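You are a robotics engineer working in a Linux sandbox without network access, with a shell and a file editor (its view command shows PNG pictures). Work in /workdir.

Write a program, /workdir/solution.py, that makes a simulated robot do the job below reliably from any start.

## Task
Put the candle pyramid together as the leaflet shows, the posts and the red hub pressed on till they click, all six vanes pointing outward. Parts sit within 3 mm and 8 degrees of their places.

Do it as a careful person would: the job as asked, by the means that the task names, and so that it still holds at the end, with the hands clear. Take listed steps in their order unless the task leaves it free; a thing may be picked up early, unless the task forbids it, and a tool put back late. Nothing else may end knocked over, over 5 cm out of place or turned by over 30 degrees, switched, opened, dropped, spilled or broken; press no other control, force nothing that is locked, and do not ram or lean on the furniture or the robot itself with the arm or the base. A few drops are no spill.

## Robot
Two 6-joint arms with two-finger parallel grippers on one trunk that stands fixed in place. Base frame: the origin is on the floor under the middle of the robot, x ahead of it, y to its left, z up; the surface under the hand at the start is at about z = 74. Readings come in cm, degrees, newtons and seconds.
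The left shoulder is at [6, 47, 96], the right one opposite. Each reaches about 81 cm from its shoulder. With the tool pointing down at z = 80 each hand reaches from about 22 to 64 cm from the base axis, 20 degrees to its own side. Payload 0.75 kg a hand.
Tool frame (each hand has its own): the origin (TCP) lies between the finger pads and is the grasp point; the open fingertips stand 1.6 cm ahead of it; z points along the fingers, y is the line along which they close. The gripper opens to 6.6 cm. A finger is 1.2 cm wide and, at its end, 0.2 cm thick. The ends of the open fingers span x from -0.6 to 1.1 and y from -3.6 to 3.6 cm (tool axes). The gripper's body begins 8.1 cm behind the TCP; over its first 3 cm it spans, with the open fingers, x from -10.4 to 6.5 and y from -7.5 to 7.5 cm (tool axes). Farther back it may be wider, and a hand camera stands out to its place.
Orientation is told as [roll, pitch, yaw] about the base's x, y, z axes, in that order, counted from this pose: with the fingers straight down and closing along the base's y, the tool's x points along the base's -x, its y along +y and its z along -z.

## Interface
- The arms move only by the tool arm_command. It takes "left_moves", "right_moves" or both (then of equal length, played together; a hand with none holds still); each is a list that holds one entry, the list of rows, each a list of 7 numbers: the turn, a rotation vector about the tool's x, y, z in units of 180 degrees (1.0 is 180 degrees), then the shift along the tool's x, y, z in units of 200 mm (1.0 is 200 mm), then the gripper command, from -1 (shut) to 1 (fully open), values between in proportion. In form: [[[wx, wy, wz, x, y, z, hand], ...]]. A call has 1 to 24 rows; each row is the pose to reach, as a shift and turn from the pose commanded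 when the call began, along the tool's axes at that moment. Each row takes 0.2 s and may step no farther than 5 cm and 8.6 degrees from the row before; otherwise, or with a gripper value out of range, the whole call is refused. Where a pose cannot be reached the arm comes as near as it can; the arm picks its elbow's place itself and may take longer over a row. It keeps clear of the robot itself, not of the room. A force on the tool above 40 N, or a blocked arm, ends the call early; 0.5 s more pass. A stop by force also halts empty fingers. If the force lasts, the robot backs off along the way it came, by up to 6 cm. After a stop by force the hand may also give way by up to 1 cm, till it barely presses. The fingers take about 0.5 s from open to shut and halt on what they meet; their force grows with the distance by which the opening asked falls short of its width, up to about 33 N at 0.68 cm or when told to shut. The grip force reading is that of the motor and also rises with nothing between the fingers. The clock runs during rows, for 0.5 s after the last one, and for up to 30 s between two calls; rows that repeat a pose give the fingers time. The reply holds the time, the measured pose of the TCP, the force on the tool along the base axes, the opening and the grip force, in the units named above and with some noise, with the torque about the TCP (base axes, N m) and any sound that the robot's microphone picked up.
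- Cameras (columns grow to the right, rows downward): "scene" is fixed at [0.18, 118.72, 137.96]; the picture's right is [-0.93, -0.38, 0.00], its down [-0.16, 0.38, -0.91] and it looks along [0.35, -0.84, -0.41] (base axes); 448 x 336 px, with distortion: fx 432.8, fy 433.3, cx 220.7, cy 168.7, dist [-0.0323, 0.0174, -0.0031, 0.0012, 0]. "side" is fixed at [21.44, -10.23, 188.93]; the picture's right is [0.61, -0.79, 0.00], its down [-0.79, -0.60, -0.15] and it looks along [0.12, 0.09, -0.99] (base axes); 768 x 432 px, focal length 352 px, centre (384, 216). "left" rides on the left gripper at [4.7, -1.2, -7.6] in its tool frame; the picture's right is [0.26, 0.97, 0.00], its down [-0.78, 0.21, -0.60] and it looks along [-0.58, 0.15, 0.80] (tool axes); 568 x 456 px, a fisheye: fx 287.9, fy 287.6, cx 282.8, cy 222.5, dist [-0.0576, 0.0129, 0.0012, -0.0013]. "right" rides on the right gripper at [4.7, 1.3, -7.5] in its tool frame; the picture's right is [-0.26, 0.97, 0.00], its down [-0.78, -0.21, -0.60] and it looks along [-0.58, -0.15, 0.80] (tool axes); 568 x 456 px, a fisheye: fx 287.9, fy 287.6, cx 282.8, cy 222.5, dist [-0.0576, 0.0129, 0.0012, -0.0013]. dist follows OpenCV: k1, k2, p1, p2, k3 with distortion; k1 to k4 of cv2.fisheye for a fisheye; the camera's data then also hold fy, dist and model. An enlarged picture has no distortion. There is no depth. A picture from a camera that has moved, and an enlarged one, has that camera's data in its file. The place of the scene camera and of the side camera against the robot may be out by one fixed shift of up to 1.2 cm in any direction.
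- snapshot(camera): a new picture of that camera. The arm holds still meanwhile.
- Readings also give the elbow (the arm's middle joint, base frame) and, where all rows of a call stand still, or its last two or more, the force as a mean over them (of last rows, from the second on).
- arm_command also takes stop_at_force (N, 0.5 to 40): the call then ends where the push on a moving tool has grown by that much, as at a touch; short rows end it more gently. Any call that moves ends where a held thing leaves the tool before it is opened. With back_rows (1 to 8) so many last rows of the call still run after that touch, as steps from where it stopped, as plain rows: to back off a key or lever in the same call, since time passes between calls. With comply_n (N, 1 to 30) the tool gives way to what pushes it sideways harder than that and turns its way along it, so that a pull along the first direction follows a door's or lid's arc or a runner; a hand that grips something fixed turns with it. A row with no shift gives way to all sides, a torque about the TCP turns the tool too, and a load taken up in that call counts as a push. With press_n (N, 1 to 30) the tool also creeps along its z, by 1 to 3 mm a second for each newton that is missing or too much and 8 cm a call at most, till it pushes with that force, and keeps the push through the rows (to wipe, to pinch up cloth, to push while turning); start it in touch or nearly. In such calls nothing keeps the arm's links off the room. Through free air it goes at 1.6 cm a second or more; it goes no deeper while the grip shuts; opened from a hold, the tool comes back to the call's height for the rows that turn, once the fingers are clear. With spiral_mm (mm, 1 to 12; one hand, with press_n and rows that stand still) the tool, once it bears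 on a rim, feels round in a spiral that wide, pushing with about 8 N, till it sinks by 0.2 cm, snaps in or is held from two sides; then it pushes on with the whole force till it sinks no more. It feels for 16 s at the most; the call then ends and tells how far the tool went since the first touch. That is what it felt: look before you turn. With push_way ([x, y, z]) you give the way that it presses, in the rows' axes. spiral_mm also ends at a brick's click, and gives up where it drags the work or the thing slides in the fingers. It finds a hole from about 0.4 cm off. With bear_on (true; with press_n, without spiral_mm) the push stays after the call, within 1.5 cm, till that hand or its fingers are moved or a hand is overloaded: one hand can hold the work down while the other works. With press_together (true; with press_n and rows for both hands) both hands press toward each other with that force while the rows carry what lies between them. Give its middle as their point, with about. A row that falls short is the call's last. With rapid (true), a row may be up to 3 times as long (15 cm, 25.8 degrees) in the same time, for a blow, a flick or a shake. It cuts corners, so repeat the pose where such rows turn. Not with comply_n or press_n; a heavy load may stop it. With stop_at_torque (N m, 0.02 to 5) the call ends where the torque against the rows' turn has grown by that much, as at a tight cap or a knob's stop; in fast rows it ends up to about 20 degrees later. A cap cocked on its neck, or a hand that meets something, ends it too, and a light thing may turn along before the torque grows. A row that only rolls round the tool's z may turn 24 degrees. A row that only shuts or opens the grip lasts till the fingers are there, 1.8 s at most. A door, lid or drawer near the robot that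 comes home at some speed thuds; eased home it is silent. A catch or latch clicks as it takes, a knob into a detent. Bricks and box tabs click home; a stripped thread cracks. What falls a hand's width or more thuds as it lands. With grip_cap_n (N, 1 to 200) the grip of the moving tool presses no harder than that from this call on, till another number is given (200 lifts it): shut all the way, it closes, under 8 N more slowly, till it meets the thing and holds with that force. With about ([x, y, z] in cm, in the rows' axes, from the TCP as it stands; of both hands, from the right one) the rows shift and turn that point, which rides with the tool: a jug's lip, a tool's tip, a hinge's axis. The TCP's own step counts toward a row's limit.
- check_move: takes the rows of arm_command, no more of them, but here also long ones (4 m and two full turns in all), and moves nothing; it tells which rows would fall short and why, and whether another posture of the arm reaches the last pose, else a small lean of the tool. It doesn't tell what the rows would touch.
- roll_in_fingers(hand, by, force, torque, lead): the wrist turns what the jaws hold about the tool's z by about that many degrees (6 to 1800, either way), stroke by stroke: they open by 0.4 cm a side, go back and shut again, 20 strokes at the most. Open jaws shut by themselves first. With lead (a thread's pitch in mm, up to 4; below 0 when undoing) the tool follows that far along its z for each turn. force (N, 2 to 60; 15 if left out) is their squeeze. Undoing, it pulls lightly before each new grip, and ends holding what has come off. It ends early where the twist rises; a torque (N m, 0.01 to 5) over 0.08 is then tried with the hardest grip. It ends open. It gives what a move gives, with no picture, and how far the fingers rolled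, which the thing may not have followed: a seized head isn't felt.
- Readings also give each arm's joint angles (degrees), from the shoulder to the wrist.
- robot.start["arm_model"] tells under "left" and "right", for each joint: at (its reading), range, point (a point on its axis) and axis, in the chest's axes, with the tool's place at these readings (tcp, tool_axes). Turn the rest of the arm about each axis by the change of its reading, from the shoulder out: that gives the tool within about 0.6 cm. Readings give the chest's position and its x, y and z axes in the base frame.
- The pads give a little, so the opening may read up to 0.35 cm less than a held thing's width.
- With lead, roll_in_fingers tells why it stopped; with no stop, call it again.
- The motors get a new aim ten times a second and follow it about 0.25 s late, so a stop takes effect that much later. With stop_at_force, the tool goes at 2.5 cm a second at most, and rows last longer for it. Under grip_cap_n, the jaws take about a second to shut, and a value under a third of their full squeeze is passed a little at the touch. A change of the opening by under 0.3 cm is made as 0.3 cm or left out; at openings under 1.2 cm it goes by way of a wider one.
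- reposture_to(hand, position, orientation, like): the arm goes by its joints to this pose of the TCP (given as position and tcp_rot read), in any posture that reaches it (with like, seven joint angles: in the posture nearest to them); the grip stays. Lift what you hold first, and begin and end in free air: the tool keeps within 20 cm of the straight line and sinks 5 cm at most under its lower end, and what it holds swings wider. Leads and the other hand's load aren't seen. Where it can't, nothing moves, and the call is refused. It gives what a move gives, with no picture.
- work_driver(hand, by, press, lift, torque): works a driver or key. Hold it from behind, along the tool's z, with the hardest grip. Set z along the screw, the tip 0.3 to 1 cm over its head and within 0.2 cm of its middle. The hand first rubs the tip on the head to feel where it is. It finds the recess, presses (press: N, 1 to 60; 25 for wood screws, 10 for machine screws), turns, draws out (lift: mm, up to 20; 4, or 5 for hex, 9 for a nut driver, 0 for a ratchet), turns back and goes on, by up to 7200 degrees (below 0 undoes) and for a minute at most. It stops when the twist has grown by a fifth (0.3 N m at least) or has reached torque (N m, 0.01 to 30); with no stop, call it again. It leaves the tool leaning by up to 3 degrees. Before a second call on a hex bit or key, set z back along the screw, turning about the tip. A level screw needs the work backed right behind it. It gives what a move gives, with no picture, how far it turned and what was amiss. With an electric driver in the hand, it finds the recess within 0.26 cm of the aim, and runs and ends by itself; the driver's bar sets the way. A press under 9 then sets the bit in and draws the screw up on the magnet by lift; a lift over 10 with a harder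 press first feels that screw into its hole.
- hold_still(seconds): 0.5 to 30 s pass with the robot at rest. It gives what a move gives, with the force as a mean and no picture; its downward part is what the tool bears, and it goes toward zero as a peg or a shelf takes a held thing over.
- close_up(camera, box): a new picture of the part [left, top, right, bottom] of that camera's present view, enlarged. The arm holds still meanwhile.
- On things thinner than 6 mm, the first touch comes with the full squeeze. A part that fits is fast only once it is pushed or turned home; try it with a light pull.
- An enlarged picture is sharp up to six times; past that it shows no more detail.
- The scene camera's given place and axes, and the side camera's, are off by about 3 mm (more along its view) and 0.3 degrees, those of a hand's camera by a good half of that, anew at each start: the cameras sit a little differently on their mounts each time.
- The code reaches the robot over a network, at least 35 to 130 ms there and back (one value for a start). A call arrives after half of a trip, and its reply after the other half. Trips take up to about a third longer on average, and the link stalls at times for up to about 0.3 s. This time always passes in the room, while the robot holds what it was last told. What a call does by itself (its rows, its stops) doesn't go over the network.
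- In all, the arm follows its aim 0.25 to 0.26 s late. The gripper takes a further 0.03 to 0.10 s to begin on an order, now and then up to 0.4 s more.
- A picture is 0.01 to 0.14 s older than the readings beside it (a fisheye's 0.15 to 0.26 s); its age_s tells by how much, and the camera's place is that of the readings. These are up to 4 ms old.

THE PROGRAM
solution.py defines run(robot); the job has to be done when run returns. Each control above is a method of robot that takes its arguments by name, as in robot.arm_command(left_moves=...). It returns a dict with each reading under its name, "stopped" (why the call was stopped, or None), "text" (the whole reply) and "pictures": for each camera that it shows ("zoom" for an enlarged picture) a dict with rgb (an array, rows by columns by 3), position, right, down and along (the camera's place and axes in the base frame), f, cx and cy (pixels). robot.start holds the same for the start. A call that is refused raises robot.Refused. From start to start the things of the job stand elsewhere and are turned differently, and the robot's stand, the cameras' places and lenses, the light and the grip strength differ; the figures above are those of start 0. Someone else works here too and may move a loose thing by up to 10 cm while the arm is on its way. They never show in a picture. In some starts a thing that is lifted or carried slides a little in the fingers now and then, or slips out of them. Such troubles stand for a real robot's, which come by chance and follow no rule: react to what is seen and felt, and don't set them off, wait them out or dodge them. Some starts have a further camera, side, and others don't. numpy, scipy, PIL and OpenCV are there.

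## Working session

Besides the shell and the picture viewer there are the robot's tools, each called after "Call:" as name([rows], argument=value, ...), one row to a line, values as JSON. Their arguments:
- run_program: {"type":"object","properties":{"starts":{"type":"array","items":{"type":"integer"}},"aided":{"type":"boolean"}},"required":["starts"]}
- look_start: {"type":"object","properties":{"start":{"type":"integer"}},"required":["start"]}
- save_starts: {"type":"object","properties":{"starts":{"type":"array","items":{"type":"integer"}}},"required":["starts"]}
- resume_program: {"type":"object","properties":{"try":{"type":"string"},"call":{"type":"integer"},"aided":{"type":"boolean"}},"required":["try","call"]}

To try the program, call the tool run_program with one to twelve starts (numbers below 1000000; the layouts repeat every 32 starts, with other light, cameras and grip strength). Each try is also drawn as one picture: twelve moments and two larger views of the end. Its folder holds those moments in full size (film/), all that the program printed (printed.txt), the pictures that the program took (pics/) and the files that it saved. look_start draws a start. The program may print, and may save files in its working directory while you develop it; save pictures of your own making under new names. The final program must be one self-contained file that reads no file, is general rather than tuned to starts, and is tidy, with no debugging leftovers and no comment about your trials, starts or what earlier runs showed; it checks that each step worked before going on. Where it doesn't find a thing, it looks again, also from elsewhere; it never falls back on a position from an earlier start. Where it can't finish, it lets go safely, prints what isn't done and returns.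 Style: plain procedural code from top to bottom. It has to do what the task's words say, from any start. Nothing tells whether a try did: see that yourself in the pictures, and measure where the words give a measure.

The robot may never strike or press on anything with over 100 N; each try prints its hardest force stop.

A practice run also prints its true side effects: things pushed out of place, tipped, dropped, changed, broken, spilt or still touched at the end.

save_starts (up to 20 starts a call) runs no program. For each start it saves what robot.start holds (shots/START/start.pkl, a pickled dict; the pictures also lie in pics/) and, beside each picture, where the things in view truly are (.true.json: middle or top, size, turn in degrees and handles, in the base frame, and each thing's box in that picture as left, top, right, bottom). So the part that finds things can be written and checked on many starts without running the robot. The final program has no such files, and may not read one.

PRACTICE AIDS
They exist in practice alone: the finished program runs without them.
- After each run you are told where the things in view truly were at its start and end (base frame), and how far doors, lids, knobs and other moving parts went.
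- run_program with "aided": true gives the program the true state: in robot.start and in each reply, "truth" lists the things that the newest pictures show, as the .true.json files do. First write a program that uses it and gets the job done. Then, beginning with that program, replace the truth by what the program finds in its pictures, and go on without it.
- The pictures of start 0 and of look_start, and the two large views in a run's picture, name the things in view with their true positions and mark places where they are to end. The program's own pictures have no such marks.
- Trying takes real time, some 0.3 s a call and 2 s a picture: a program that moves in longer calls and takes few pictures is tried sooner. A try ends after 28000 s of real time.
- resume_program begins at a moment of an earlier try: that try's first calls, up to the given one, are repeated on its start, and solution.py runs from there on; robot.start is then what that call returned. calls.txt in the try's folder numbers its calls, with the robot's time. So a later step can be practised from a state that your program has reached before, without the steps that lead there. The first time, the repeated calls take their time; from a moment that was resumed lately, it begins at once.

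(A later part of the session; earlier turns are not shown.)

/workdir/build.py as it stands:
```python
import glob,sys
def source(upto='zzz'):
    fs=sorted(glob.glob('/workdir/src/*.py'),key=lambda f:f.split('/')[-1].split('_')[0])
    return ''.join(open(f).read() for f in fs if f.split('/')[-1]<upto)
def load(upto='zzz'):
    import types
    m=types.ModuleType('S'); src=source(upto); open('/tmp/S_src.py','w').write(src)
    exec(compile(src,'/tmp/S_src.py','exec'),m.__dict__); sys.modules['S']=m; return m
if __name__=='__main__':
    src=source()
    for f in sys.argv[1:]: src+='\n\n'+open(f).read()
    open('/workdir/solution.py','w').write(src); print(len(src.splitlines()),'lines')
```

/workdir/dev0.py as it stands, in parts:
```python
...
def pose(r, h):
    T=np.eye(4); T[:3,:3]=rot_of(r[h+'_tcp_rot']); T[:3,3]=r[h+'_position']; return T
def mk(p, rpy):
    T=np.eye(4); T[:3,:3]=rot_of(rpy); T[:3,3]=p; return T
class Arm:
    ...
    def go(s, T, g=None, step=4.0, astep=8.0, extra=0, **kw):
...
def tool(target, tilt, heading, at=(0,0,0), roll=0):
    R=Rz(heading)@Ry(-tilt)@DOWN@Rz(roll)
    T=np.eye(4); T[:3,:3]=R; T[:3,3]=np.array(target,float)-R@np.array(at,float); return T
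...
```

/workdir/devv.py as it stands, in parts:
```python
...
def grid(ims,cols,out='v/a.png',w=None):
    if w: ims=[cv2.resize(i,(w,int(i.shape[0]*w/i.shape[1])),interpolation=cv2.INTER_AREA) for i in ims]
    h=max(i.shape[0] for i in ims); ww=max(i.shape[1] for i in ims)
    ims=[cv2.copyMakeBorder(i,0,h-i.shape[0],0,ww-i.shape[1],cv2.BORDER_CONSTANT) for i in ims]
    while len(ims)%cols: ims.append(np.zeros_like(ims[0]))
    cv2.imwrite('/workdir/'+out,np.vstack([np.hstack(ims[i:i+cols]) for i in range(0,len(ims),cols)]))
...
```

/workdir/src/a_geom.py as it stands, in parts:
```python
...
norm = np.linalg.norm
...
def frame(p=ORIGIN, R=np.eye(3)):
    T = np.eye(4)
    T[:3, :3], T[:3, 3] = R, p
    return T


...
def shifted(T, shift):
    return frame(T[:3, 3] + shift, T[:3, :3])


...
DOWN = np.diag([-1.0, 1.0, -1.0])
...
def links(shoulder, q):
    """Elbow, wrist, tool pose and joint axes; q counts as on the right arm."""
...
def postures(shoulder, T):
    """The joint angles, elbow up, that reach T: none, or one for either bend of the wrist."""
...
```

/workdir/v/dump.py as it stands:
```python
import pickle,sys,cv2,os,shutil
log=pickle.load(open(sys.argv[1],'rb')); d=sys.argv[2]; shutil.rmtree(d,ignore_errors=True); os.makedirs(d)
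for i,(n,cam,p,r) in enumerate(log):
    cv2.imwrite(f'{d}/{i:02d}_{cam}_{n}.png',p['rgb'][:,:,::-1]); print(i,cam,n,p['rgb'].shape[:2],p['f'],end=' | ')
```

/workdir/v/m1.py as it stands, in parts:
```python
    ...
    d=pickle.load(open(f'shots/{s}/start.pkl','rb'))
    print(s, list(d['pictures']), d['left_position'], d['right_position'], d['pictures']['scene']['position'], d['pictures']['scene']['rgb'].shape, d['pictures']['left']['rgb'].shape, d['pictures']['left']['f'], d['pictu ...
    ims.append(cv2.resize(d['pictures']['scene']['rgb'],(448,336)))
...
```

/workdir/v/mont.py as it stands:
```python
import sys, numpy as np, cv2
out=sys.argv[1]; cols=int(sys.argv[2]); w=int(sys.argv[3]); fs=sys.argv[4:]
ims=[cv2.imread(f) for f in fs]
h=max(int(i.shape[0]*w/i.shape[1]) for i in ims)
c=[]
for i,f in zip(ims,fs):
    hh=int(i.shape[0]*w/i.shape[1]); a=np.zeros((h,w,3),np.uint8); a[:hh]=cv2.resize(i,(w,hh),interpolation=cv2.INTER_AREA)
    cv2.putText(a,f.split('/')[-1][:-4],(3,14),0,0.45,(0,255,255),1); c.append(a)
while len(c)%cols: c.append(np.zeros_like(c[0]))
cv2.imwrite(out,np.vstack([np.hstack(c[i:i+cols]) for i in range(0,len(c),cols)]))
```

Call:
run_program(starts=[0])

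```text
start 0: the program ran to its end; ended at 72 s after 69 calls; force stops 0; side effects: none; picture: runs/007_start0/film.png
truly, at the start (base frame, cm): pyramid base middle [46.3, 4.2, 75.9], turned -7.0 degrees; turntable middle [55.0, 23.2, 84.2], turned -90.0 degrees; fir tree middle [29.5, 32.2, 77.4], turned 118.0 degrees; candle middle [33.5, -26.3, 77.7], turned -90.0 degrees; fir tree middle [40.9, 40.5, 77.4], turned -98.0 degrees; candle middle [33.5, -31.8, 77.7], turned -90.0 degrees; fir tree middle [40.3, 27.7, 77.4], turned 133.0 degrees; candle middle [33.5, -37.3, 77.7], turned -90.0 degrees; three-armed crown middle [55.0, 39.9, 75.3], turned -38.0 degrees; vane middle [49.1, -29.4, 75.4], turned -108.0 degrees; vane middle [44.6, -16.3, 75.1], turned 153.0 degrees; vane middle [49.0, -40.6, 75.1], turned -92.0 degrees; vane middle [37.3, -45.5, 75.1], turned -57.0 degrees; vane middle [65.6, -26.7, 75.1], turned -35.0 degrees; vane middle [69.6, -38.9, 75.1], turned -92.0 degrees; post middle [36.0, 41.7, 82.4], turned -90.0 degrees
truly, at the end (base frame, cm): pyramid base middle [46.3, 4.2, 75.9], turned -7.0 degrees; turntable middle [55.0, 23.2, 84.2], turned -90.0 degrees; fir tree middle [29.5, 32.2, 77.4], turned 118.0 degrees; candle middle [33.5, -26.3, 77.7], turned -90.0 degrees; fir tree middle [40.9, 40.5, 77.4], turned -98.0 degrees; candle middle [33.5, -31.8, 77.7], turned -90.0 degrees; fir tree middle [40.3, 27.7, 77.4], turned 133.0 degrees; candle middle [33.5, -37.3, 77.7], turned -90.0 degrees; three-armed crown middle [55.0, 39.9, 75.3], turned -38.0 degrees; vane middle [49.1, -29.4, 75.4], turned -108.0 degrees; vane middle [44.6, -16.3, 75.1], turned 153.0 degrees; vane middle [49.0, -40.6,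 75.1], turned -92.0 degrees; vane middle [37.3, -45.5, 75.1], turned -57.0 degrees; vane middle [65.6, -26.7, 75.1], turned -35.0 degrees; vane middle [69.6, -38.9, 75.1], turned -92.0 degrees; post middle [36.0, 41.7, 82.4], turned -90.0 degrees
-1.8  3.1  0.8]
[-0.1, 0, 0] t 27.7 err [ 1.5 -2.6  2.4] [-0.14 -0.14 -0.3 ] cmd [ 0.89 -3.91  4.65] F [ 0.5 -0.2  1.2]
[-0.1, 0, 0] t 28.5 err [ 1.7 -2.5  2.4] [-0.2  -0.08 -0.26] cmd [-0.11 -3.91  4.65] F [ 1.1 -0.9  0.4]
[-0.1, 0, 0] t 29.3 err [ 1.9 -2.4  2.4] [-0.2  -0.08 -0.16] cmd [-1.11 -3.91  4.65] F [ 1.4 -2.8  0.5]
[-0.1, 0, 0] t 30.1 err [ 2.4 -2.4  2.7] [-0.34 -0.23 -0.06] cmd [-2.11 -3.91  4.65] F [ 2.7 -1.1  0.3]
[-0.1, 0, 0] t 30.9 err [ 1.8 -1.9  2. ] [-0.21 -0.21 -0.  ] cmd [-3.11 -3.91  4.65] F [ 3.7 -3.9  0.9]
[0, 0, -0.1] t 31.8 err [ 1.5 -1.6  1.1] [-0.21 -0.21 -0.  ] cmd [-3.11 -3.91  3.65] F [ 3.6 -2.8 -0.3]
[0, 0, -0.1] t 32.6 err [ 1.1 -1.3  0. ] [-0.21 -0.21 -0.  ] cmd [-3.11 -3.91  2.65] F [ 3.6 -3.9 -0.1]
[0, 0, -0.1] t 33.4 err [ 1.  -1.3 -0.1] [-0.21 -0.21 -0.  ] cmd [-3.11 -3.91  1.65] F [ 3.6 -2.1 -0.5]
[0, 0, -0.1] t 34.2 err [ 0.9 -1.6 -0.1] [-0.28 -0.28 -0.  ] cmd [-3.11 -3.91  0.65] F [ 2.1 -1.1  0.8]
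[0, 0, -0.1] t 35.0 err [ 0.9 -1.8 -0.3] [-0.42 -0.42 -0.  ] cmd [-3.11 -3.91 -0.35] F [ 3.8 -2.3  1.1]
[0, 0, -0.1] t 35.8 err [ 1.1 -2.1 -0.2] [-0.49 -0.49 -0.  ] cmd [-3.11 -3.91 -1.35] F [ 2.2 -1.4  2.3]
[0, 0, -0.1] t 36.6 err [ 1.  -2.  -0.4] [-0.42 -0.42 -0.  ] cmd [-3.11 -3.91 -2.35] F [ 2.5 -1.5  2.2]
[0, 0, 0.1] t 37.4 err [ 0.9 -2.  -0.5] [-0.42 -0.42 -0.  ] cmd [-3.11 -3.91 -1.35] F [ 1.7 -1.2  0.8]
[0, 0, 0.1] t 38.2 err [ 0.2 -1.4 -1.2] [-0.35 -0.35 -0.1 ] cmd [-3.11 -3.91 -0.35] F [ 3.3 -3.4  0.6]
[0, 0, 0.1] t 39.0 err [ 0.  -1.2 -1.4] [-0.28 -0.28 -0.1 ] cmd [-3.11 -3.91  0.65] F [ 2.1 -2.1  0.2]
[0, 0, 0.1] t 39.9 err [-0.1 -1.2 -1.5] [-0.28 -0.28 -0.1 ] cmd [-3.11 -3.91  1.65] F [ 2.3 -1.4 -0.3]
[0, 0, 0.1] t 40.7 err [-0.6 -0.6 -2.2] [-0.07 -0.07 -0.  ] cmd [-3.11 -3.91  2.65] F [-1.   0.5 -1. ]
[0, 0, 0.1] t 41.5 err [-0.9 -0.2 -2.5] [ 0.07  0.07 -0.  ] cmd [-3.11 -3.91  3.65] F [-1.3  2.1 -0.8]
[0, 0, 0.1] t 42.3 err [-1.  -0.2 -2.5] [ 0.07  0.07 -0.1 ] cmd [-3.11 -3.91  4.65] F [ 0.1  1.5 -0.8]
[0, 0.1, 0] t 43.1 err [-1.1 -0.3 -2.4] [ 0.07  0.07 -0.  ] cmd [-3.11 -2.91  4.65] F [ 3.3 -3.5 -0.5]
[0, 0.1, 0] t 43.9 err [-1.3 -0.2 -2.3] [ 0.01  0.13 -0.06] cmd [-3.11 -1.91  4.65] F [ 3.7 -3.8 -0.6]
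[0, 0.1, 0] t 44.7 err [-2.4  0.7 -4.3] [ 0.1   0.33 -0.01] cmd [-3.11 -0.91  4.65] F [ 4.8 -5.8 -1.1]
[0, 0.1, 0] t 45.5 err [-2.8  0.9 -4.8] [ 0.1   0.33 -0.11] cmd [-3.11  0.09  4.65] F [ 4.6 -6.4 -2.4]
[0, 0.1, 0] t 46.4 err [-3.9  1.8 -6.4] [ 0.24  0.47 -0.11] cmd [-3.11  1.09  4.65] F [ 5.5 -6.4 -2.2]
```

```bash
cd /workdir; head -44 runs/007_start0/printed.txt | cut -c1-130; python3 v/dump.py v/log3.pkl v/l3 >/dev/null; python3 v/mont.py v/a.png 4 450 v/l3/*right* v/l3/*scene* v/l3/*left*
```

```text
arr t 6.7 err [ 1.6 -0.1  5.2] [ 0.03 -0.32 -0.23] cmd [ 0. -0.  0.] F [ 1.1 -0.1  1.5]
hold t 7.8 err [ 1.7 -0.2  4.9] [ 0.02 -0.44 -0.17] cmd [ 0. -0.  0.] F [ 0.6 -0.5  1.8]
hold t 9.4 err [1.6 0.3 4.5] [ 0.09 -0.37 -0.17] cmd [ 0. -0.  0.] F [ 0.4 -0.2  2.4]
hold t 11.5 err [1.5 0.5 4. ] [ 0.16 -0.3  -0.17] cmd [ 0. -0.  0.] F [0.5 0.3 1.7]
hold t 14.1 err [1.3 0.7 3.2] [ 0.16 -0.3  -0.17] cmd [ 0. -0.  0.] F [0.9 0.8 1.8]
corr t 16.1 err [2.1 0.6 0.4] [ 0.09 -0.37 -0.07] cmd [-1.31 -0.82 -2.99] F [ 0.  -0.1  2.3]
corr t 16.9 err [1.7 0.2 0.3] [-0.43  0.14  0.71] cmd [-3.43 -1.43 -3.37] F [ 0.4 -0.8  1.9]
corr t 17.8 err [-0.9  0.8 -2.1] [ 0.15  0.27 -0.06] cmd [-5.14 -1.53 -3.69] F [0.6 0.2 1.9]
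corr t 18.6 err [-1.9  2.2 -3.4] [ 0.75  0.52 -0.09] cmd [-4.23 -2.34 -1.61] F [-4.4  5.9  1.1]
corr t 19.6 err [-0.4 -0.3 -1.5] [ 0.04 -0.19 -0.09] cmd [-2.34 -4.52  1.83] F [-2.3  0.5  0.8]
corr t 20.4 err [-0.8 -0.3 -1.3] [ 0.13  0.01 -0.14] cmd [-1.92 -4.22  3.34] F [-3.2  4.6  1.1]
corr t 21.2 err [-1.  -1.  -0.8] [-0.12  0.12 -0.01] cmd [-1.11 -3.91  4.65] F [-3.3  3.6 -0.5]
[0.1, 0, 0] t 22.0 err [-1.2 -1.1 -0.7] [-0.05  0.19 -0.01] cmd [-0.11 -3.91  4.65] F [-3.8  3.3 -0.6]
[0.1, 0, 0] t 22.8 err [ 0.2 -2.5  1.4] [-0.32  0.03 -0.07] cmd [ 0.89 -3.91  4.65] F [-3.8  5.1  0. ]
[0.1, 0, 0] t 23.6 err [ 0.  -2.7  1.5] [-0.19  0.05 -0.21] cmd [ 1.89 -3.91  4.65] F [-4.1  3.9 -0.6]
[0.1, 0, 0] t 24.5 err [ 0.1 -2.8  1.6] [-0.24  0.1  -0.27] cmd [ 2.89 -3.91  4.65] F [-4.2  4.3 -0.3]
[0.1, 0, 0] t 25.3 err [ 1.  -2.3  2.2] [-0.19  0.05 -0.21] cmd [ 3.89 -3.91  4.65] F [-6.2  5.3  0.5]
[-0.1, 0, 0] t 26.1 err [ 1.2 -2.3  2.3] [-0.19  0.05 -0.21] cmd [ 2.89 -3.91  4.65] F [-3.4  3.8  0.4]
[-0.1, 0, 0] t 26.9 err [ 1.5 -2.2  2.4] [-0.13 -0.01 -0.36] cmd [ 1.89 -3.91  4.65] F [-1.8  3.1  0.8]
[-0.1, 0, 0] t 27.7 err [ 1.5 -2.6  2.4] [-0.14 -0.14 -0.3 ] cmd [ 0.89 -3.91  4.65] F [ 0.5 -0.2  1.2]
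[-0.1, 0, 0] t 28.5 err [ 1.7 -2.5  2.4] [-0.2  -0.08 -0.26] cmd [-0.11 -3.91  4.65] F [ 1.1 -0.9  0.4]
[-0.1, 0, 0] t 29.3 err [ 1.9 -2.4  2.4] [-0.2  -0.08 -0.16] cmd [-1.11 -3.91  4.65] F [ 1.4 -2.8  0.5]
[-0.1, 0, 0] t 30.1 err [ 2.4 -2.4  2.7] [-0.34 -0.23 -0.06] cmd [-2.11 -3.91  4.65] F [ 2.7 -1.1  0.3]
[-0.1, 0, 0] t 30.9 err [ 1.8 -1.9  2. ] [-0.21 -0.21 -0.  ] cmd [-3.11 -3.91  4.65] F [ 3.7 -3.9  0.9]
[0, 0, -0.1] t 31.8 err [ 1.5 -1.6  1.1] [-0.21 -0.21 -0.  ] cmd [-3.11 -3.91  3.65] F [ 3.6 -2.8 -0.3]
[0, 0, -0.1] t 32.6 err [ 1.1 -1.3  0. ] [-0.21 -0.21 -0.  ] cmd [-3.11 -3.91  2.65] F [ 3.6 -3.9 -0.1]
[0, 0, -0.1] t 33.4 err [ 1.  -1.3 -0.1] [-0.21 -0.21 -0.  ] cmd [-3.11 -3.91  1.65] F [ 3.6 -2.1 -0.5]
[0, 0, -0.1] t 34.2 err [ 0.9 -1.6 -0.1] [-0.28 -0.28 -0.  ] cmd [-3.11 -3.91  0.65] F [ 2.1 -1.1  0.8]
[0, 0, -0.1] t 35.0 err [ 0.9 -1.8 -0.3] [-0.42 -0.42 -0.  ] cmd [-3.11 -3.91 -0.35] F [ 3.8 -2.3  1.1]
[0, 0, -0.1] t 35.8 err [ 1.1 -2.1 -0.2] [-0.49 -0.49 -0.  ] cmd [-3.11 -3.91 -1.35] F [ 2.2 -1.4  2.3]
[0, 0, -0.1] t 36.6 err [ 1.  -2.  -0.4] [-0.42 -0.42 -0.  ] cmd [-3.11 -3.91 -2.35] F [ 2.5 -1.5  2.2]
[0, 0, 0.1] t 37.4 err [ 0.9 -2.  -0.5] [-0.42 -0.42 -0.  ] cmd [-3.11 -3.91 -1.35] F [ 1.7 -1.2  0.8]
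[0, 0, 0.1] t 38.2 err [ 0.2 -1.4 -1.2] [-0.35 -0.35 -0.1 ] cmd [-3.11 -3.91 -0.35] F [ 3.3 -3.4  0.6]
[0, 0, 0.1] t 39.0 err [ 0.  -1.2 -1.4] [-0.28 -0.28 -0.1 ] cmd [-3.11 -3.91  0.65] F [ 2.1 -2.1  0.2]
[0, 0, 0.1] t 39.9 err [-0.1 -1.2 -1.5] [-0.28 -0.28 -0.1 ] cmd [-3.11 -3.91  1.65] F [ 2.3 -1.4 -0.3]
[0, 0, 0.1] t 40.7 err [-0.6 -0.6 -2.2] [-0.07 -0.07 -0.  ] cmd [-3.11 -3.91  2.65] F [-1.   0.5 -1. ]
[0, 0, 0.1] t 41.5 err [-0.9 -0.2 -2.5] [ 0.07  0.07 -0.  ] cmd [-3.11 -3.91  3.65] F [-1.3  2.1 -0.8]
[0, 0, 0.1] t 42.3 err [-1.  -0.2 -2.5] [ 0.07  0.07 -0.1 ] cmd [-3.11 -3.91  4.65] F [ 0.1  1.5 -0.8]
[0, 0.1, 0] t 43.1 err [-1.1 -0.3 -2.4] [ 0.07  0.07 -0.  ] cmd [-3.11 -2.91  4.65] F [ 3.3 -3.5 -0.5]
[0, 0.1, 0] t 43.9 err [-1.3 -0.2 -2.3] [ 0.01  0.13 -0.06] cmd [-3.11 -1.91  4.65] F [ 3.7 -3.8 -0.6]
[0, 0.1, 0] t 44.7 err [-2.4  0.7 -4.3] [ 0.1   0.33 -0.01] cmd [-3.11 -0.91  4.65] F [ 4.8 -5.8 -1.1]
[0, 0.1, 0] t 45.5 err [-2.8  0.9 -4.8] [ 0.1   0.33 -0.11] cmd [-3.11  0.09  4.65] F [ 4.6 -6.4 -2.4]
[0, 0.1, 0] t 46.4 err [-3.9  1.8 -6.4] [ 0.24  0.47 -0.11] cmd [-3.11  1.09  4.65] F [ 5.5 -6.4 -2.2]
```

View /workdir/v/a.png

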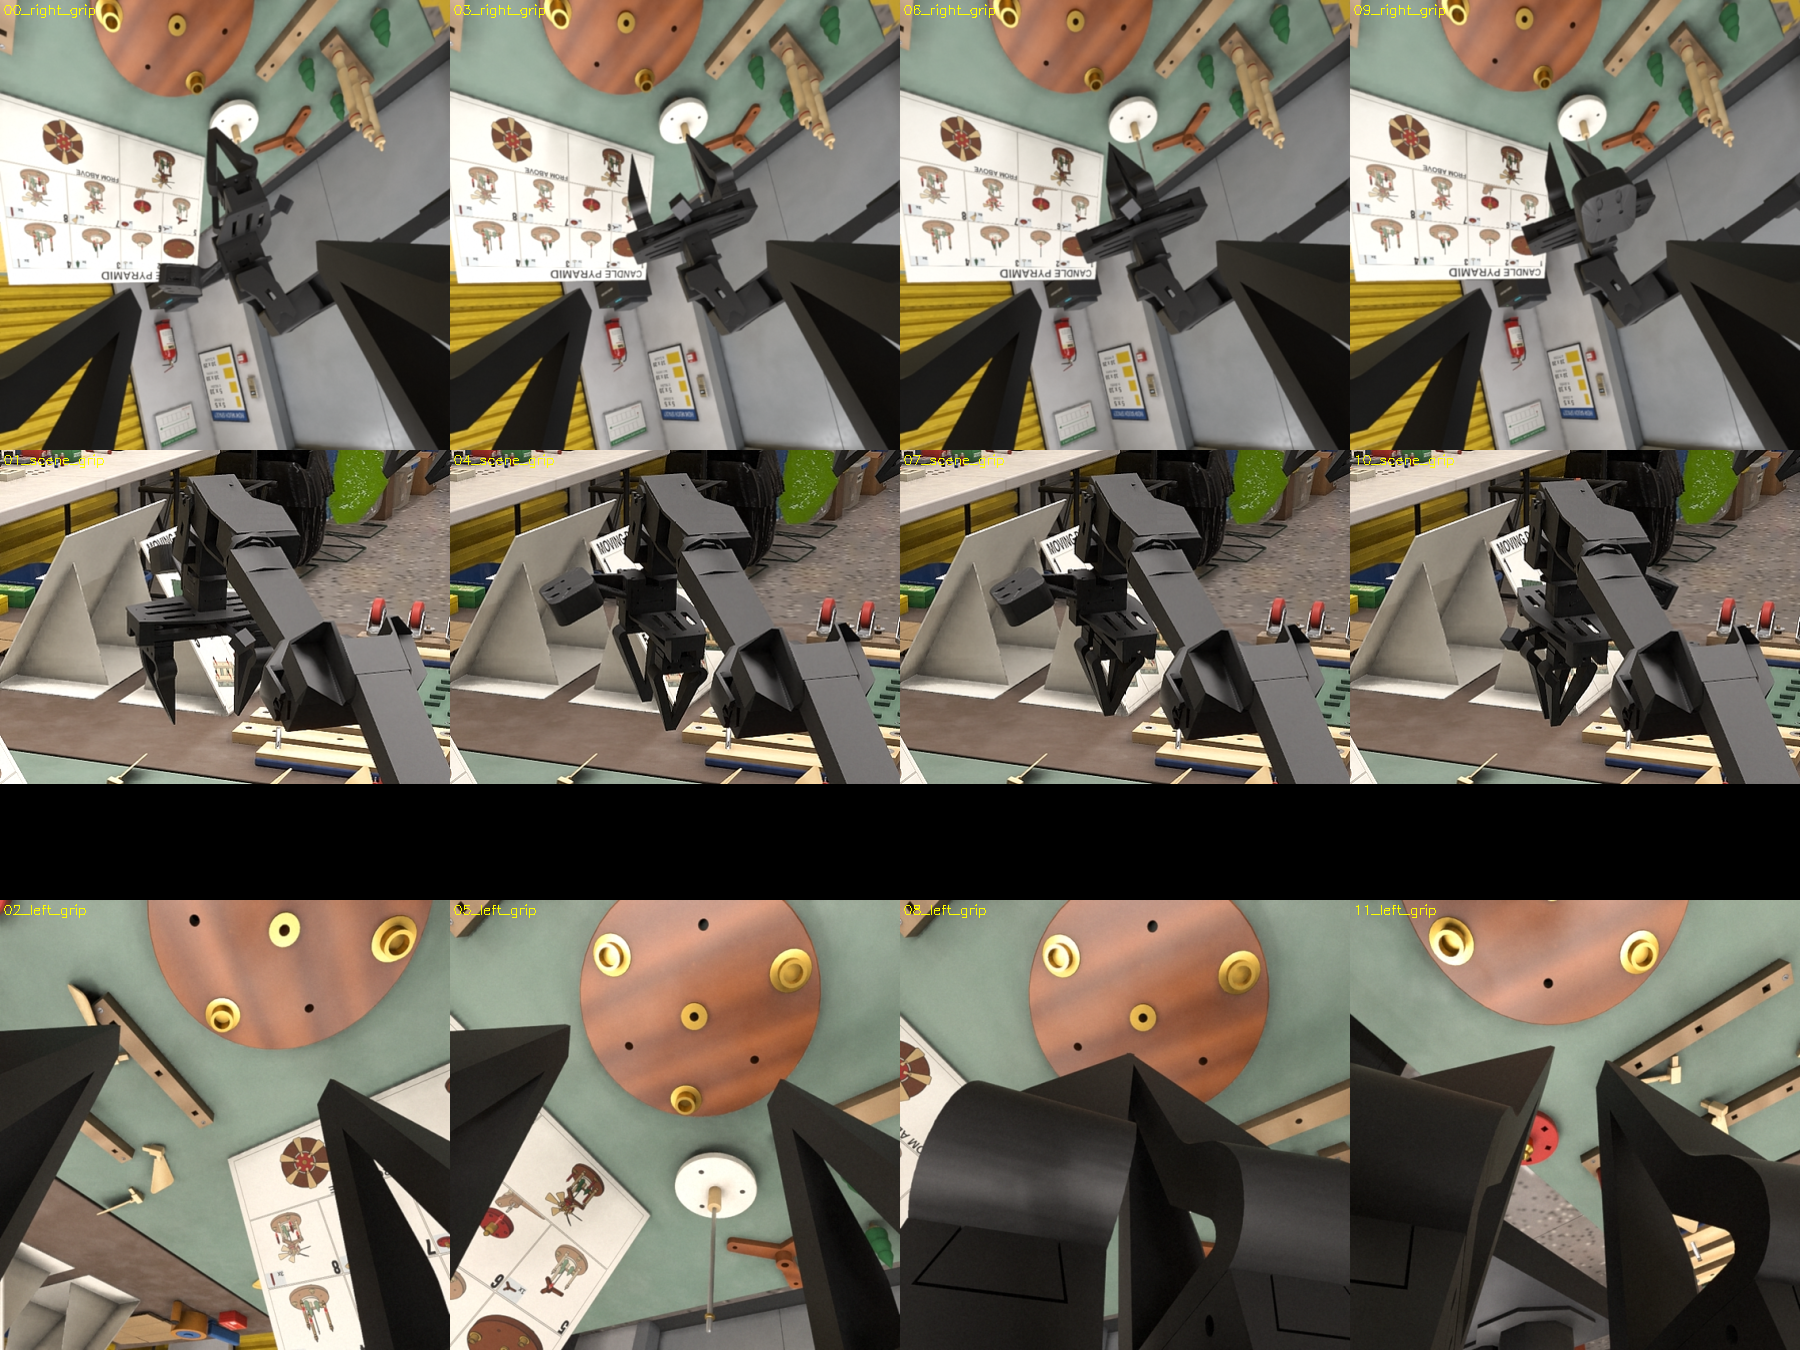

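```bash
cd /workdir; cat > solution.py <<'E'
import sys; sys.path.insert(0,'/workdir'); sys.path.insert(0,'/workdir/src')
from dev0 import *
import a_geom as G
import pickle
def rpy(T): return Rot.from_matrix(T[:3,:3]@DOWN).as_euler('xyz',degrees=True)
def run(robot):
    A={'left':Arm(robot,'left'),'right':Arm(robot,'right')}
    log=[]
    for h,sg,T in (('right',-1,tool([46,-8,88],35,45)),('left',1,tool([46,14,104],10,-45))):
        a=A[h]; sh=np.array([6,47*sg,96.])
        t=time.time(); r=robot.reposture_to(hand=h,position=T[:3,3].tolist(),orientation=rpy(T).tolist()); a.cmd=T
        print(time.time()-t,r['time_s'],r[h+'_position'],r[h+'_tcp_rot'],rpy(T),r['text'][-100:] if h=='right' else '')
        q0=G.postures(sh,T)[0]; q=q0.copy()
        st=np.array([.08,.08,.08,.2,.2,.3])
        for d in [0]+[1]*14+[-1]*26+[1]*12+[0]*5+[-4]*6+[4]*8:
            q=q+d*st; r=a.go(G.links(sh,q)[2]); log.append((h,q,r))
        T=G.shifted(T,[0,0,0.1]); t=time.time(); t0=r['time_s']; r=robot.reposture_to(hand=h,position=T[:3,3].tolist(),orientation=rpy(T).tolist()); a.cmd=T
        print(time.time()-t,r['time_s']-t0,r[h+'_position'])
        a.go(mk([30,52*sg,108],[0,0,0]))
    pickle.dump(log,open('/workdir/v/log4_%d.pkl'%(robot.start['left_position'][0]*100),'wb'))
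E
cat > v/fr.py <<'E'
from devv import *
import glob
def tcp(r,h): return frame(r[h+'_position'],Rotation.from_euler('xyz',r[h+'_tcp_rot'],degrees=True).as_matrix()@DOWN)
rows=[]
for f in sorted(glob.glob('v/log4_*.pkl')):
  log=pickle.load(open(f,'rb'))
  for h in ('right','left'):
    sh=np.array([6,47 if h=='left' else -47,96.]); C=[];Q=[];TQ=[]
    for hh,qc,r in log:
        if hh!=h: continue
        T=tcp(r,h); q=min(postures(sh,T),key=lambda a:norm(a-qc)); e,w,_,ax=links(sh,q); pts=[sh,sh,e,w,w,w]
        F=np.array(r[h+'_force']); M=np.array(r[h+'_ft_torque'])
        TQ.append([ax[j]@(np.cross(T[:3,3]-pts[j],F)/100+M) for j in range(6)]); C.append(qc); Q.append(q)
    C,Q,TQ=map(np.array,(C,Q,TQ)); ims=[]
    print(f,h,C[0]); 
    for j in range(6):
        k,b=np.polyfit(C[:,j]-Q[:,j],TQ[:,j],1); print('  j',j,'kp Nm/deg %.3f'%k,'zero at %.2f'%(-b/k),'res %.3f'%np.std(TQ[:,j]-k*(C[:,j]-Q[:,j])-b),'lag range',(C-Q)[:,j].min().round(2),(C-Q)[:,j].max().round(2))
        im=np.full((200,300,3),255,np.uint8); s=90/np.abs(C[:,j]-C[0,j]).max()
        for A,col in ((C,(0,0,255)),(Q,(0,0,0))):
            cv2.polylines(im,[np.stack([np.arange(len(A))*4,100-(A[:,j]-C[0,j])*s],1).astype(np.int32)],False,col,1,cv2.LINE_AA)
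        ims.append(im)
    rows+=ims
grid(rows,6)
E
```

```text
(no output)
```

Call:
run_program(starts=[0,4])

```text
start 0: the program ran to its end; ended at 129 s after 150 calls; force stops 0; side effects: none; picture: runs/008_start0/film.png
truly, at the start (base frame, cm): pyramid base middle [46.3, 4.2, 75.9], turned -7.0 degrees; turntable middle [55.0, 23.2, 84.2], turned -90.0 degrees; fir tree middle [29.5, 32.2, 77.4], turned 118.0 degrees; candle middle [33.5, -26.3, 77.7], turned -90.0 degrees; fir tree middle [40.9, 40.5, 77.4], turned -98.0 degrees; candle middle [33.5, -31.8, 77.7], turned -90.0 degrees; fir tree middle [40.3, 27.7, 77.4], turned 133.0 degrees; candle middle [33.5, -37.3, 77.7], turned -90.0 degrees; three-armed crown middle [55.0, 39.9, 75.3], turned -38.0 degrees; vane middle [49.1, -29.4, 75.4], turned -108.0 degrees; vane middle [44.6, -16.3, 75.1], turned 153.0 degrees; vane middle [49.0, -40.6, 75.1], turned -92.0 degrees; vane middle [37.3, -45.5, 75.1], turned -57.0 degrees; vane middle [65.6, -26.7, 75.1], turned -35.0 degrees; vane middle [69.6, -38.9, 75.1], turned -92.0 degrees; post middle [36.0, 41.7, 82.4], turned -90.0 degrees
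truly, at the end (base frame, cm): pyramid base middle [46.3, 4.2, 75.9], turned -7.0 degrees; turntable middle [55.0, 23.2, 84.2], turned -90.0 degrees; fir tree middle [29.5, 32.2, 77.4], turned 118.0 degrees; candle middle [33.5, -26.3, 77.7], turned -90.0 degrees; fir tree middle [40.9, 40.5, 77.4], turned -98.0 degrees; candle middle [33.5, -31.8, 77.7], turned -90.0 degrees; fir tree middle [40.3, 27.7, 77.4], turned 133.0 degrees; candle middle [33.5, -37.3, 77.7], turned -90.0 degrees; three-armed crown middle [55.0, 39.9, 75.3], turned -38.0 degrees; vane middle [49.1, -29.4, 75.4], turned -108.0 degrees; vane middle [44.6, -16.3, 75.1], turned 153.0 degrees; vane middle [49.0, -40.6, 75.1], turned -92.0 degrees; vane middle [37.3, -45.5, 75.1], turned -57.0 degrees; vane middle [65.6, -26.7, 75.1], turned -35.0 degrees; vane middle [69.6, -38.9, 75.1], turned -92.0 degrees; post middle [36.0, 41.7, 82.4], turned -90.0 degrees
2.5858638286590576 2.1 [45.43, -8.06, 86.1] [0.1, -32.8, 45.2] [  0. -35.  45.] ]
chest position: [0.01, 0.03, 96.0]
chest axes: [[1.0, 0.0, 0.0], [0.0, 1.0, 0.0], [0.0, 0.0, 1.0]]
0.9910297393798828 0.8000000000000043 [45.12, -8.32, 86.36]
2.089738368988037 66.5 [45.89, 14.28, 102.96] [-0.1, -8.5, -44.7] [  0. -10. -45.] 
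1.3358817100524902 0.7999999999999972 [46.03, 14.46, 102.57]

start 4: the program ran to its end; ended at 123 s after 150 calls; force stops 0; side effects: none; picture: runs/008_start4/film.png
truly, at the start (base frame, cm): pyramid base middle [41.8, -5.5, 75.9], turned -6.0 degrees; turntable middle [50.0, 13.2, 84.2], turned -90.0 degrees; fir tree middle [25.9, -4.0, 77.4], turned -149.0 degrees; candle middle [28.5, -36.3, 77.7], turned -90.0 degrees; fir tree middle [27.5, 12.3, 78.0], turned -5.0 degrees; candle middle [28.5, -41.8, 77.7], turned -90.0 degrees; fir tree middle [25.9, 4.7, 77.4], turned 76.0 degrees; candle middle [28.5, -47.3, 77.7], turned -90.0 degrees; three-armed crown middle [52.6, 30.1, 75.3], turned 87.0 degrees; vane middle [35.1, -28.8, 75.1], turned 90.0 degrees; vane middle [47.0, -28.2, 76.3], turned -90.0 degrees; vane middle [54.0, -24.2, 75.4], turned 66.0 degrees; vane middle [40.0, -42.7, 76.3], turned -90.0 degrees; vane middle [50.6, -50.8, 75.1], turned 171.0 degrees; vane middle [53.3, -41.0, 75.5], turned 103.0 degrees; post middle [31.0, 31.7, 82.4], turned -90.0 degrees
truly, at the end (base frame, cm): pyramid base middle [41.8, -5.5, 75.9], turned -6.0 degrees; turntable middle [50.0, 13.2, 84.2], turned -90.0 degrees; fir tree middle [25.9, -4.0, 77.4], turned -149.0 degrees; candle middle [28.5, -36.3, 77.7], turned -90.0 degrees; fir tree middle [27.5, 12.3, 78.0], turned -5.0 degrees; candle middle [28.5, -41.8, 77.7], turned -90.0 degrees; fir tree middle [25.9, 4.7, 77.4], turned 76.0 degrees; candle middle [28.5, -47.3, 77.7], turned -90.0 degrees; three-armed crown middle [52.6, 30.1, 75.3], turned 87.0 degrees; vane middle [35.1, -28.8, 75.1], turned 90.0 degrees; vane middle [47.0, -28.2, 76.3], turned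 -90.0 degrees; vane middle [54.0, -24.2, 75.4], turned 66.0 degrees; vane middle [40.0, -42.7, 76.3], turned -90.0 degrees; vane middle [50.6, -50.8, 75.1], turned 171.0 degrees; vane middle [53.3, -41.0, 75.5], turned 103.0 degrees; post middle [31.0, 31.7, 82.4], turned -90.0 degrees
1.9746675491333008 2.2 [45.59, -7.95, 87.48] [0.3, -33.9, 44.8] [  0. -35.  45.] chest position: [-0.01, 0.01, 96.01]
chest axes: [[1.0, 0.0, 0.0], [0.0, 1.0, 0.0], [0.0, 0.0, 1.0]]
0.8223624229431152 0.7999999999999972 [45.35, -8.36, 86.37]
2.2157042026519775 63.4 [45.59, 14.07, 102.96] [-0.2, -8.3, -44.8] [  0. -10. -45.] 
0.81111741065979 0.7999999999999972 [46.13, 14.4, 102.4]
```

```bash
cd /workdir; ./py v/fr.py
```

```text
v/log4_3564.pkl right [44.09 26.79 94.79  1.32 23.43 -1.96]
  j 0 kp Nm/deg -0.636 zero at 0.09 res 0.313 lag range -0.48 0.5
  j 1 kp Nm/deg -1.782 zero at -0.99 res 0.350 lag range -1.95 -0.29
  j 2 kp Nm/deg -1.891 zero at -0.54 res 0.563 lag range -1.04 0.0
  j 3 kp Nm/deg -0.080 zero at 0.05 res 0.080 lag range -0.83 0.76
  j 4 kp Nm/deg -0.821 zero at -0.23 res 0.270 lag range -0.78 0.38
  j 5 kp Nm/deg -0.050 zero at -0.21 res 0.048 lag range -1.16 1.31
v/log4_3564.pkl left [-39.13  26.21  57.26  -1.02  86.58   5.84]
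  j 0 kp Nm/deg -0.805 zero at 0.03 res 0.232 lag range -0.44 0.41
  j 1 kp Nm/deg -0.897 zero at -0.96 res 0.659 lag range -2.07 -0.25
  j 2 kp Nm/deg -1.485 zero at -0.49 res 1.067 lag range -1.07 0.1
  j 3 kp Nm/deg -0.421 zero at -0.05 res 0.173 lag range -0.3 0.22
  j 4 kp Nm/deg -1.127 zero at -0.21 res 0.754 lag range -0.69 0.37
  j 5 kp Nm/deg -0.169 zero at 0.01 res 0.037 lag range -0.54 0.69
v/log4_3775.pkl right [44.09 26.79 94.79  1.32 23.43 -1.96]
  j 0 kp Nm/deg -0.638 zero at -0.08 res 0.333 lag range -0.45 0.4
  j 1 kp Nm/deg -1.896 zero at -1.05 res 0.500 lag range -2.04 -0.22
  j 2 kp Nm/deg -2.527 zero at -0.55 res 0.729 lag range -1.23 0.04
  j 3 kp Nm/deg -0.100 zero at -0.02 res 0.086 lag range -0.77 1.03
  j 4 kp Nm/deg -1.321 zero at -0.23 res 0.295 lag range -0.76 0.3
  j 5 kp Nm/deg -0.021 zero at -0.37 res 0.054 lag range -0.86 0.93
v/log4_3775.pkl left [-39.13  26.21  57.26  -1.02  86.58   5.84]
  j 0 kp Nm/deg -0.644 zero at -0.01 res 0.284 lag range -0.41 0.36
  j 1 kp Nm/deg -0.661 zero at -0.80 res 0.654 lag range -2.54 -0.26
  j 2 kp Nm/deg 0.278 zero at -1.06 res 1.374 lag range -1.14 0.26
  j 3 kp Nm/deg -0.565 zero at 0.00 res 0.137 lag range -0.33 0.34
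  j 4 kp Nm/deg -1.040 zero at -0.14 res 0.988 lag range -1.09 0.46
  j 5 kp Nm/deg -0.182 zero at -0.01 res 0.037 lag range -0.66 0.61
```

View /workdir/v/a.png

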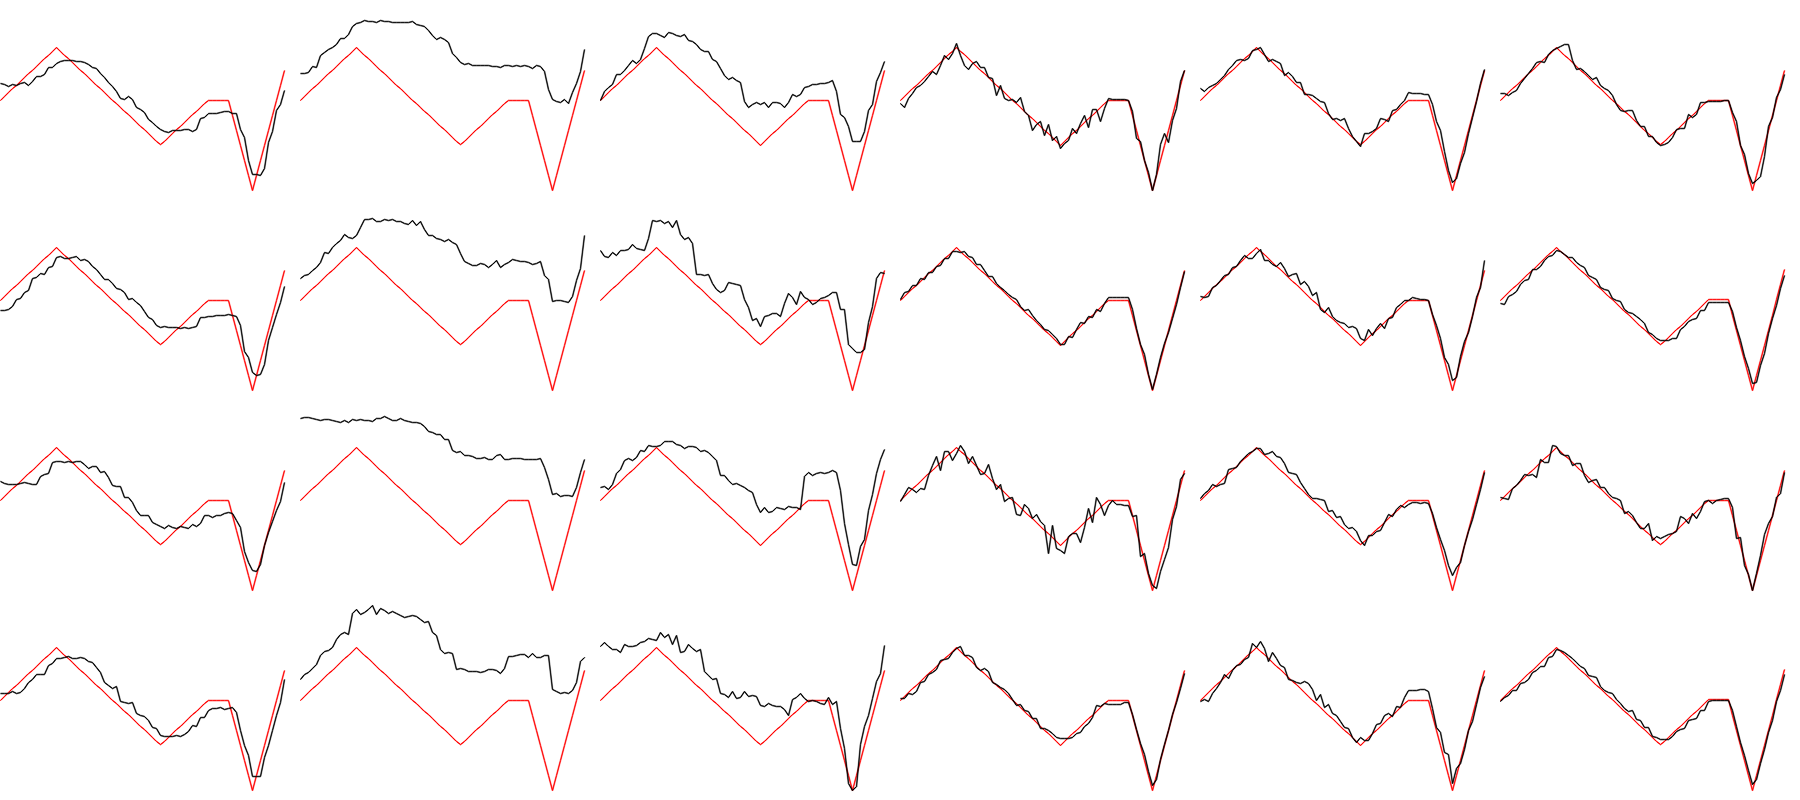

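```bash
cd /workdir; cat > v/fr2.py <<'E'
from devv import *
def tcp(r,h): return frame(r[h+'_position'],Rotation.from_euler('xyz',r[h+'_tcp_rot'],degrees=True).as_matrix()@DOWN)
log=pickle.load(open('v/log4_3775.pkl','rb')); h='left'; sh=np.array([6,47,96.]); q0=None; t0=0
for hh,qc,r in log:
    if hh!=h: continue
    if q0 is None: q0=qc; n=0
    T=tcp(r,h); q=min(postures(sh,T),key=lambda a:norm(a-qc)); e,w,_,ax=links(sh,q); pts=[sh,sh,e,w,w,w]
    F=np.array(r[h+'_force']); M=np.array(r[h+'_ft_torque'])
    tq=np.array([ax[j]@(np.cross(T[:3,3]-pts[j],F)/100+M) for j in range(6)])
    n+=1
    if n<34 or 50<n<60: print('%.1f'%(r['time_s']-t0),(q-qc)[[0,1,2,4]],tq[[0,1,2,4]],(T[:3,3]-links(sh,qc)[2][:3,3]),F,M)
    t0=r['time_s']
E
./py v/fr2.py
```

```text
67.3 [ 0.13  0.44  1.14 -0.08] [0.02 0.59 2.41 1.93] [-0.1   0.27 -1.05] [-7.3  5.9 -2.4] [ 0.06 -0.04  0.06]
0.8 [ 0.07  0.46  1.14 -0.15] [-0.17  0.85  2.68  2.  ] [-0.17  0.15 -1.06] [-8.   6.  -3.1] [-0.02 -0.07  0.05]
0.8 [-0.03  0.43  0.99 -0.46] [ 0.19 -0.72 -0.19  0.25] [-0.09  0.01 -0.93] [-0.7  0.9  1.4] [0.01 0.09 0.06]
0.8 [-0.07  0.43  0.83 -0.26] [-0.49  0.01  0.76  0.67] [-0.18 -0.06 -0.85] [-3.5  1.4 -0.6] [-0.08 -0.01  0.09]
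0.8 [-0.18  0.43  0.76 -0.16] [-0.34  0.15  1.38  1.17] [-0.27 -0.14 -0.81] [-5.2  3.2 -1.2] [-0.08 -0.01  0.08]
0.8 [-0.25  0.54  0.61 -0.05] [-0.09  0.29  1.16  0.94] [-0.23 -0.13 -0.83] [-3.7  2.6 -1.1] [-0.01  0.03  0.07]
0.9 [-0.24  0.56  0.7   0.18] [0.11 0.98 2.37 1.65] [-0.33 -0.09 -0.9 ] [-6.3  5.2 -3. ] [-0.06  0.    0.06]
0.8 [-0.19  0.51  0.58 -0.26] [-0.6  -0.78 -0.97 -0.42] [-0.14 -0.13 -0.77] [ 1.1 -2.4  2. ] [0.01 0.11 0.01]
0.8 [-0.21  0.48  0.5  -0.04] [-0.07 -0.03  0.98  0.88] [-0.21 -0.13 -0.71] [-3.9  2.8 -0.7] [-0.08 -0.05  0.05]
0.8 [-0.17  0.57  0.44  0.05] [-0.03  0.21  1.35  1.11] [-0.2  -0.12 -0.76] [-4.6  3.4 -1.2] [-0.12  0.03  0.07]
0.8 [-0.26  0.59  0.42 -0.09] [-0.05 -0.75 -1.33 -0.78] [-0.14 -0.13 -0.76] [ 3.1 -2.7  2.1] [0.03 0.07 0.06]
0.8 [-0.33  0.55  0.37 -0.06] [-0.64 -0.07  0.82  0.75] [-0.21 -0.22 -0.69] [-4.1  1.5 -0.5] [-0.06 -0.06  0.05]
0.8 [-0.21  0.45  0.34 -0.12] [-0.79 -0.63 -0.3   0.04] [-0.16 -0.19 -0.58] [-1.4 -1.   1.1] [-0.05 -0.01  0.05]
0.8 [-0.25  0.8   0.26  0.42] [-0.34  0.82  2.53  1.86] [-0.26 -0.11 -0.86] [-8.   5.2 -2.8] [-0.07 -0.04  0.06]
0.8 [-0.24  0.82  0.15 -0.02] [-0.27 -0.45 -1.23 -0.86] [-0.1 -0.2 -0.8] [ 3.2 -3.3  1.5] [0.02 0.07 0.07]
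0.9 [-0.16  0.78  0.4   0.53] [0.15 0.71 2.19 1.59] [-0.21  0.09 -0.92] [-6.3  5.4 -2.5] [-0.07 -0.07 -0.07]
0.8 [-0.06  0.91  0.38  0.36] [-0.32 -0.18  0.18  0.32] [-0.15  0.04 -1.02] [-1.3  0.3  0.4] [ 0.11  0.02 -0.04]
0.8 [ 0.04  1.04  0.51 -0.15] [ 0.08 -0.66 -1.78 -1.26] [ 0.07  0.08 -1.2 ] [ 5.3 -3.7  2.1] [ 0.08  0.01 -0.08]
0.8 [0.09 1.21 0.38 0.51] [0.03 0.9  2.15 1.47] [-0.02  0.24 -1.3 ] [-5.8  4.8 -2.7] [ 0.02 -0.1  -0.09]
0.8 [0.17 1.11 0.65 0.39] [-0.27  1.35  1.89  1.05] [-0.09  0.23 -1.36] [-4.1  2.6 -3.1] [ 0.03  0.02 -0.03]
0.8 [0.26 1.31 0.37 0.26] [-0.19 -0.31 -0.65 -0.39] [ 0.09  0.21 -1.38] [ 1.6 -1.6  1. ] [ 0.08  0.03 -0.05]
0.8 [0.32 1.35 0.48 0.35] [0.23 0.31 0.3  0.15] [ 0.14  0.37 -1.49] [ 0.   0.6 -0.5] [ 0.09  0.02 -0.01]
0.8 [ 0.35  1.36  0.7  -0.1 ] [ 0.2  -0.13 -1.77 -1.53] [ 0.25  0.35 -1.61] [ 6.6 -4.5  1.3] [ 0.09  0.04 -0.07]
0.9 [0.39 1.49 0.7  0.02] [ 0.38 -0.07 -1.57 -1.37] [ 0.16  0.28 -1.73] [ 6.2 -3.8  1.1] [ 0.08  0.05 -0.07]
0.9 [0.38 1.52 0.71 0.15] [ 0.11  0.58 -0.27 -0.51] [ 0.14  0.33 -1.78] [ 2.7 -1.6 -0.6] [ 0.08  0.06 -0.11]
0.8 [0.34 1.56 0.84 0.26] [0.12 1.09 0.71 0.11] [ 0.08  0.36 -1.9 ] [ 0.2  0.3 -2. ] [ 0.09  0.01 -0.06]
0.8 [0.22 1.6  0.45 0.58] [0.4  0.94 1.11 0.59] [ 0.05  0.29 -1.73] [-1.2  2.1 -1.9] [ 0.11  0.04 -0.05]
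0.8 [0.23 1.71 0.45 0.67] [0.36 1.05 0.89 0.26] [ 0.04  0.3  -1.83] [-0.4  1.3 -2.2] [ 0.03 -0.05 -0.03]
0.8 [0.25 1.81 0.43 0.58] [0.36 0.84 0.87 0.37] [ 0.07  0.25 -1.91] [-0.7  1.7 -1.8] [ 0.07 -0.05 -0.09]
0.8 [0.36 1.87 0.54 0.19] [-0.11 -0.34 -1.89 -1.56] [ 0.2   0.23 -2.01] [ 6.1 -5.1  1.7] [ 0.06  0.03 -0.07]
1.0 [0.13 1.87 0.3  0.69] [0.02 1.42 1.13 0.32] [ 0.05  0.19 -1.91] [-0.7  0.8 -2.8] [ 0.05  0.   -0.07]
0.8 [0.18 1.89 0.36 0.18] [ 0.09  0.08 -1.95 -1.83] [ 0.18  0.09 -1.94] [ 7.5 -5.9  1.2] [ 0.12  0.02 -0.05]
0.8 [0.24 1.98 0.37 0.54] [ 0.33  1.13  0.01 -0.58] [ 0.16  0.24 -2.06] [ 3.  -1.6 -1.7] [ 0.05  0.   -0.03]
0.8 [-0.22  0.74  0.3   0.01] [-0.06 -0.39 -1.11 -0.79] [-0.1  -0.14 -0.85] [ 3.  -2.9  1.5] [0.09 0.03 0.09]
0.9 [-0.3   0.75  0.11  0.32] [-0.04 -0.24  0.82  0.87] [-0.2  -0.18 -0.76] [-3.7  2.8 -0.3] [-0.1   0.01  0.08]
0.8 [-0.22  0.94 -0.02  0.52] [-0.37  0.58  1.97  1.51] [-0.22 -0.19 -0.86] [-6.4  4.2 -2.3] [-0.09 -0.01  0.08]
0.8 [-0.18  0.93 -0.01  0.51] [-0.09  0.79  1.75  1.18] [-0.2  -0.16 -0.86] [-4.8  3.6 -2.5] [-0.07 -0.04  0.07]
0.8 [-0.18  0.95 -0.04  0.53] [0.12 0.5  1.61 1.2 ] [-0.19 -0.16 -0.86] [-4.7  4.1 -2. ] [-0.09 -0.05  0.05]
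0.8 [-0.17  0.97 -0.07  0.54] [-0.64  0.88  1.85  1.22] [-0.18 -0.16 -0.86] [-5.6  2.9 -2.7] [-0.1  -0.02  0.06]
0.8 [-0.2   0.98 -0.09  0.54] [0.05 0.39 1.44 1.11] [-0.17 -0.16 -0.86] [-4.4  3.7 -1.7] [-0.09 -0.03  0.04]
0.8 [-0.18  0.91  0.04  0.47] [-0.09  0.78  1.73  1.18] [-0.18 -0.13 -0.87] [-4.7  3.5 -2.4] [-0.08  0.01  0.07]
0.8 [0.16 1.31 0.23 0.36] [-0.09  0.17 -0.01 -0.06] [ 0.09  0.12 -1.36] [ 0.5 -0.5 -0.1] [ 0.1   0.01 -0.06]
```

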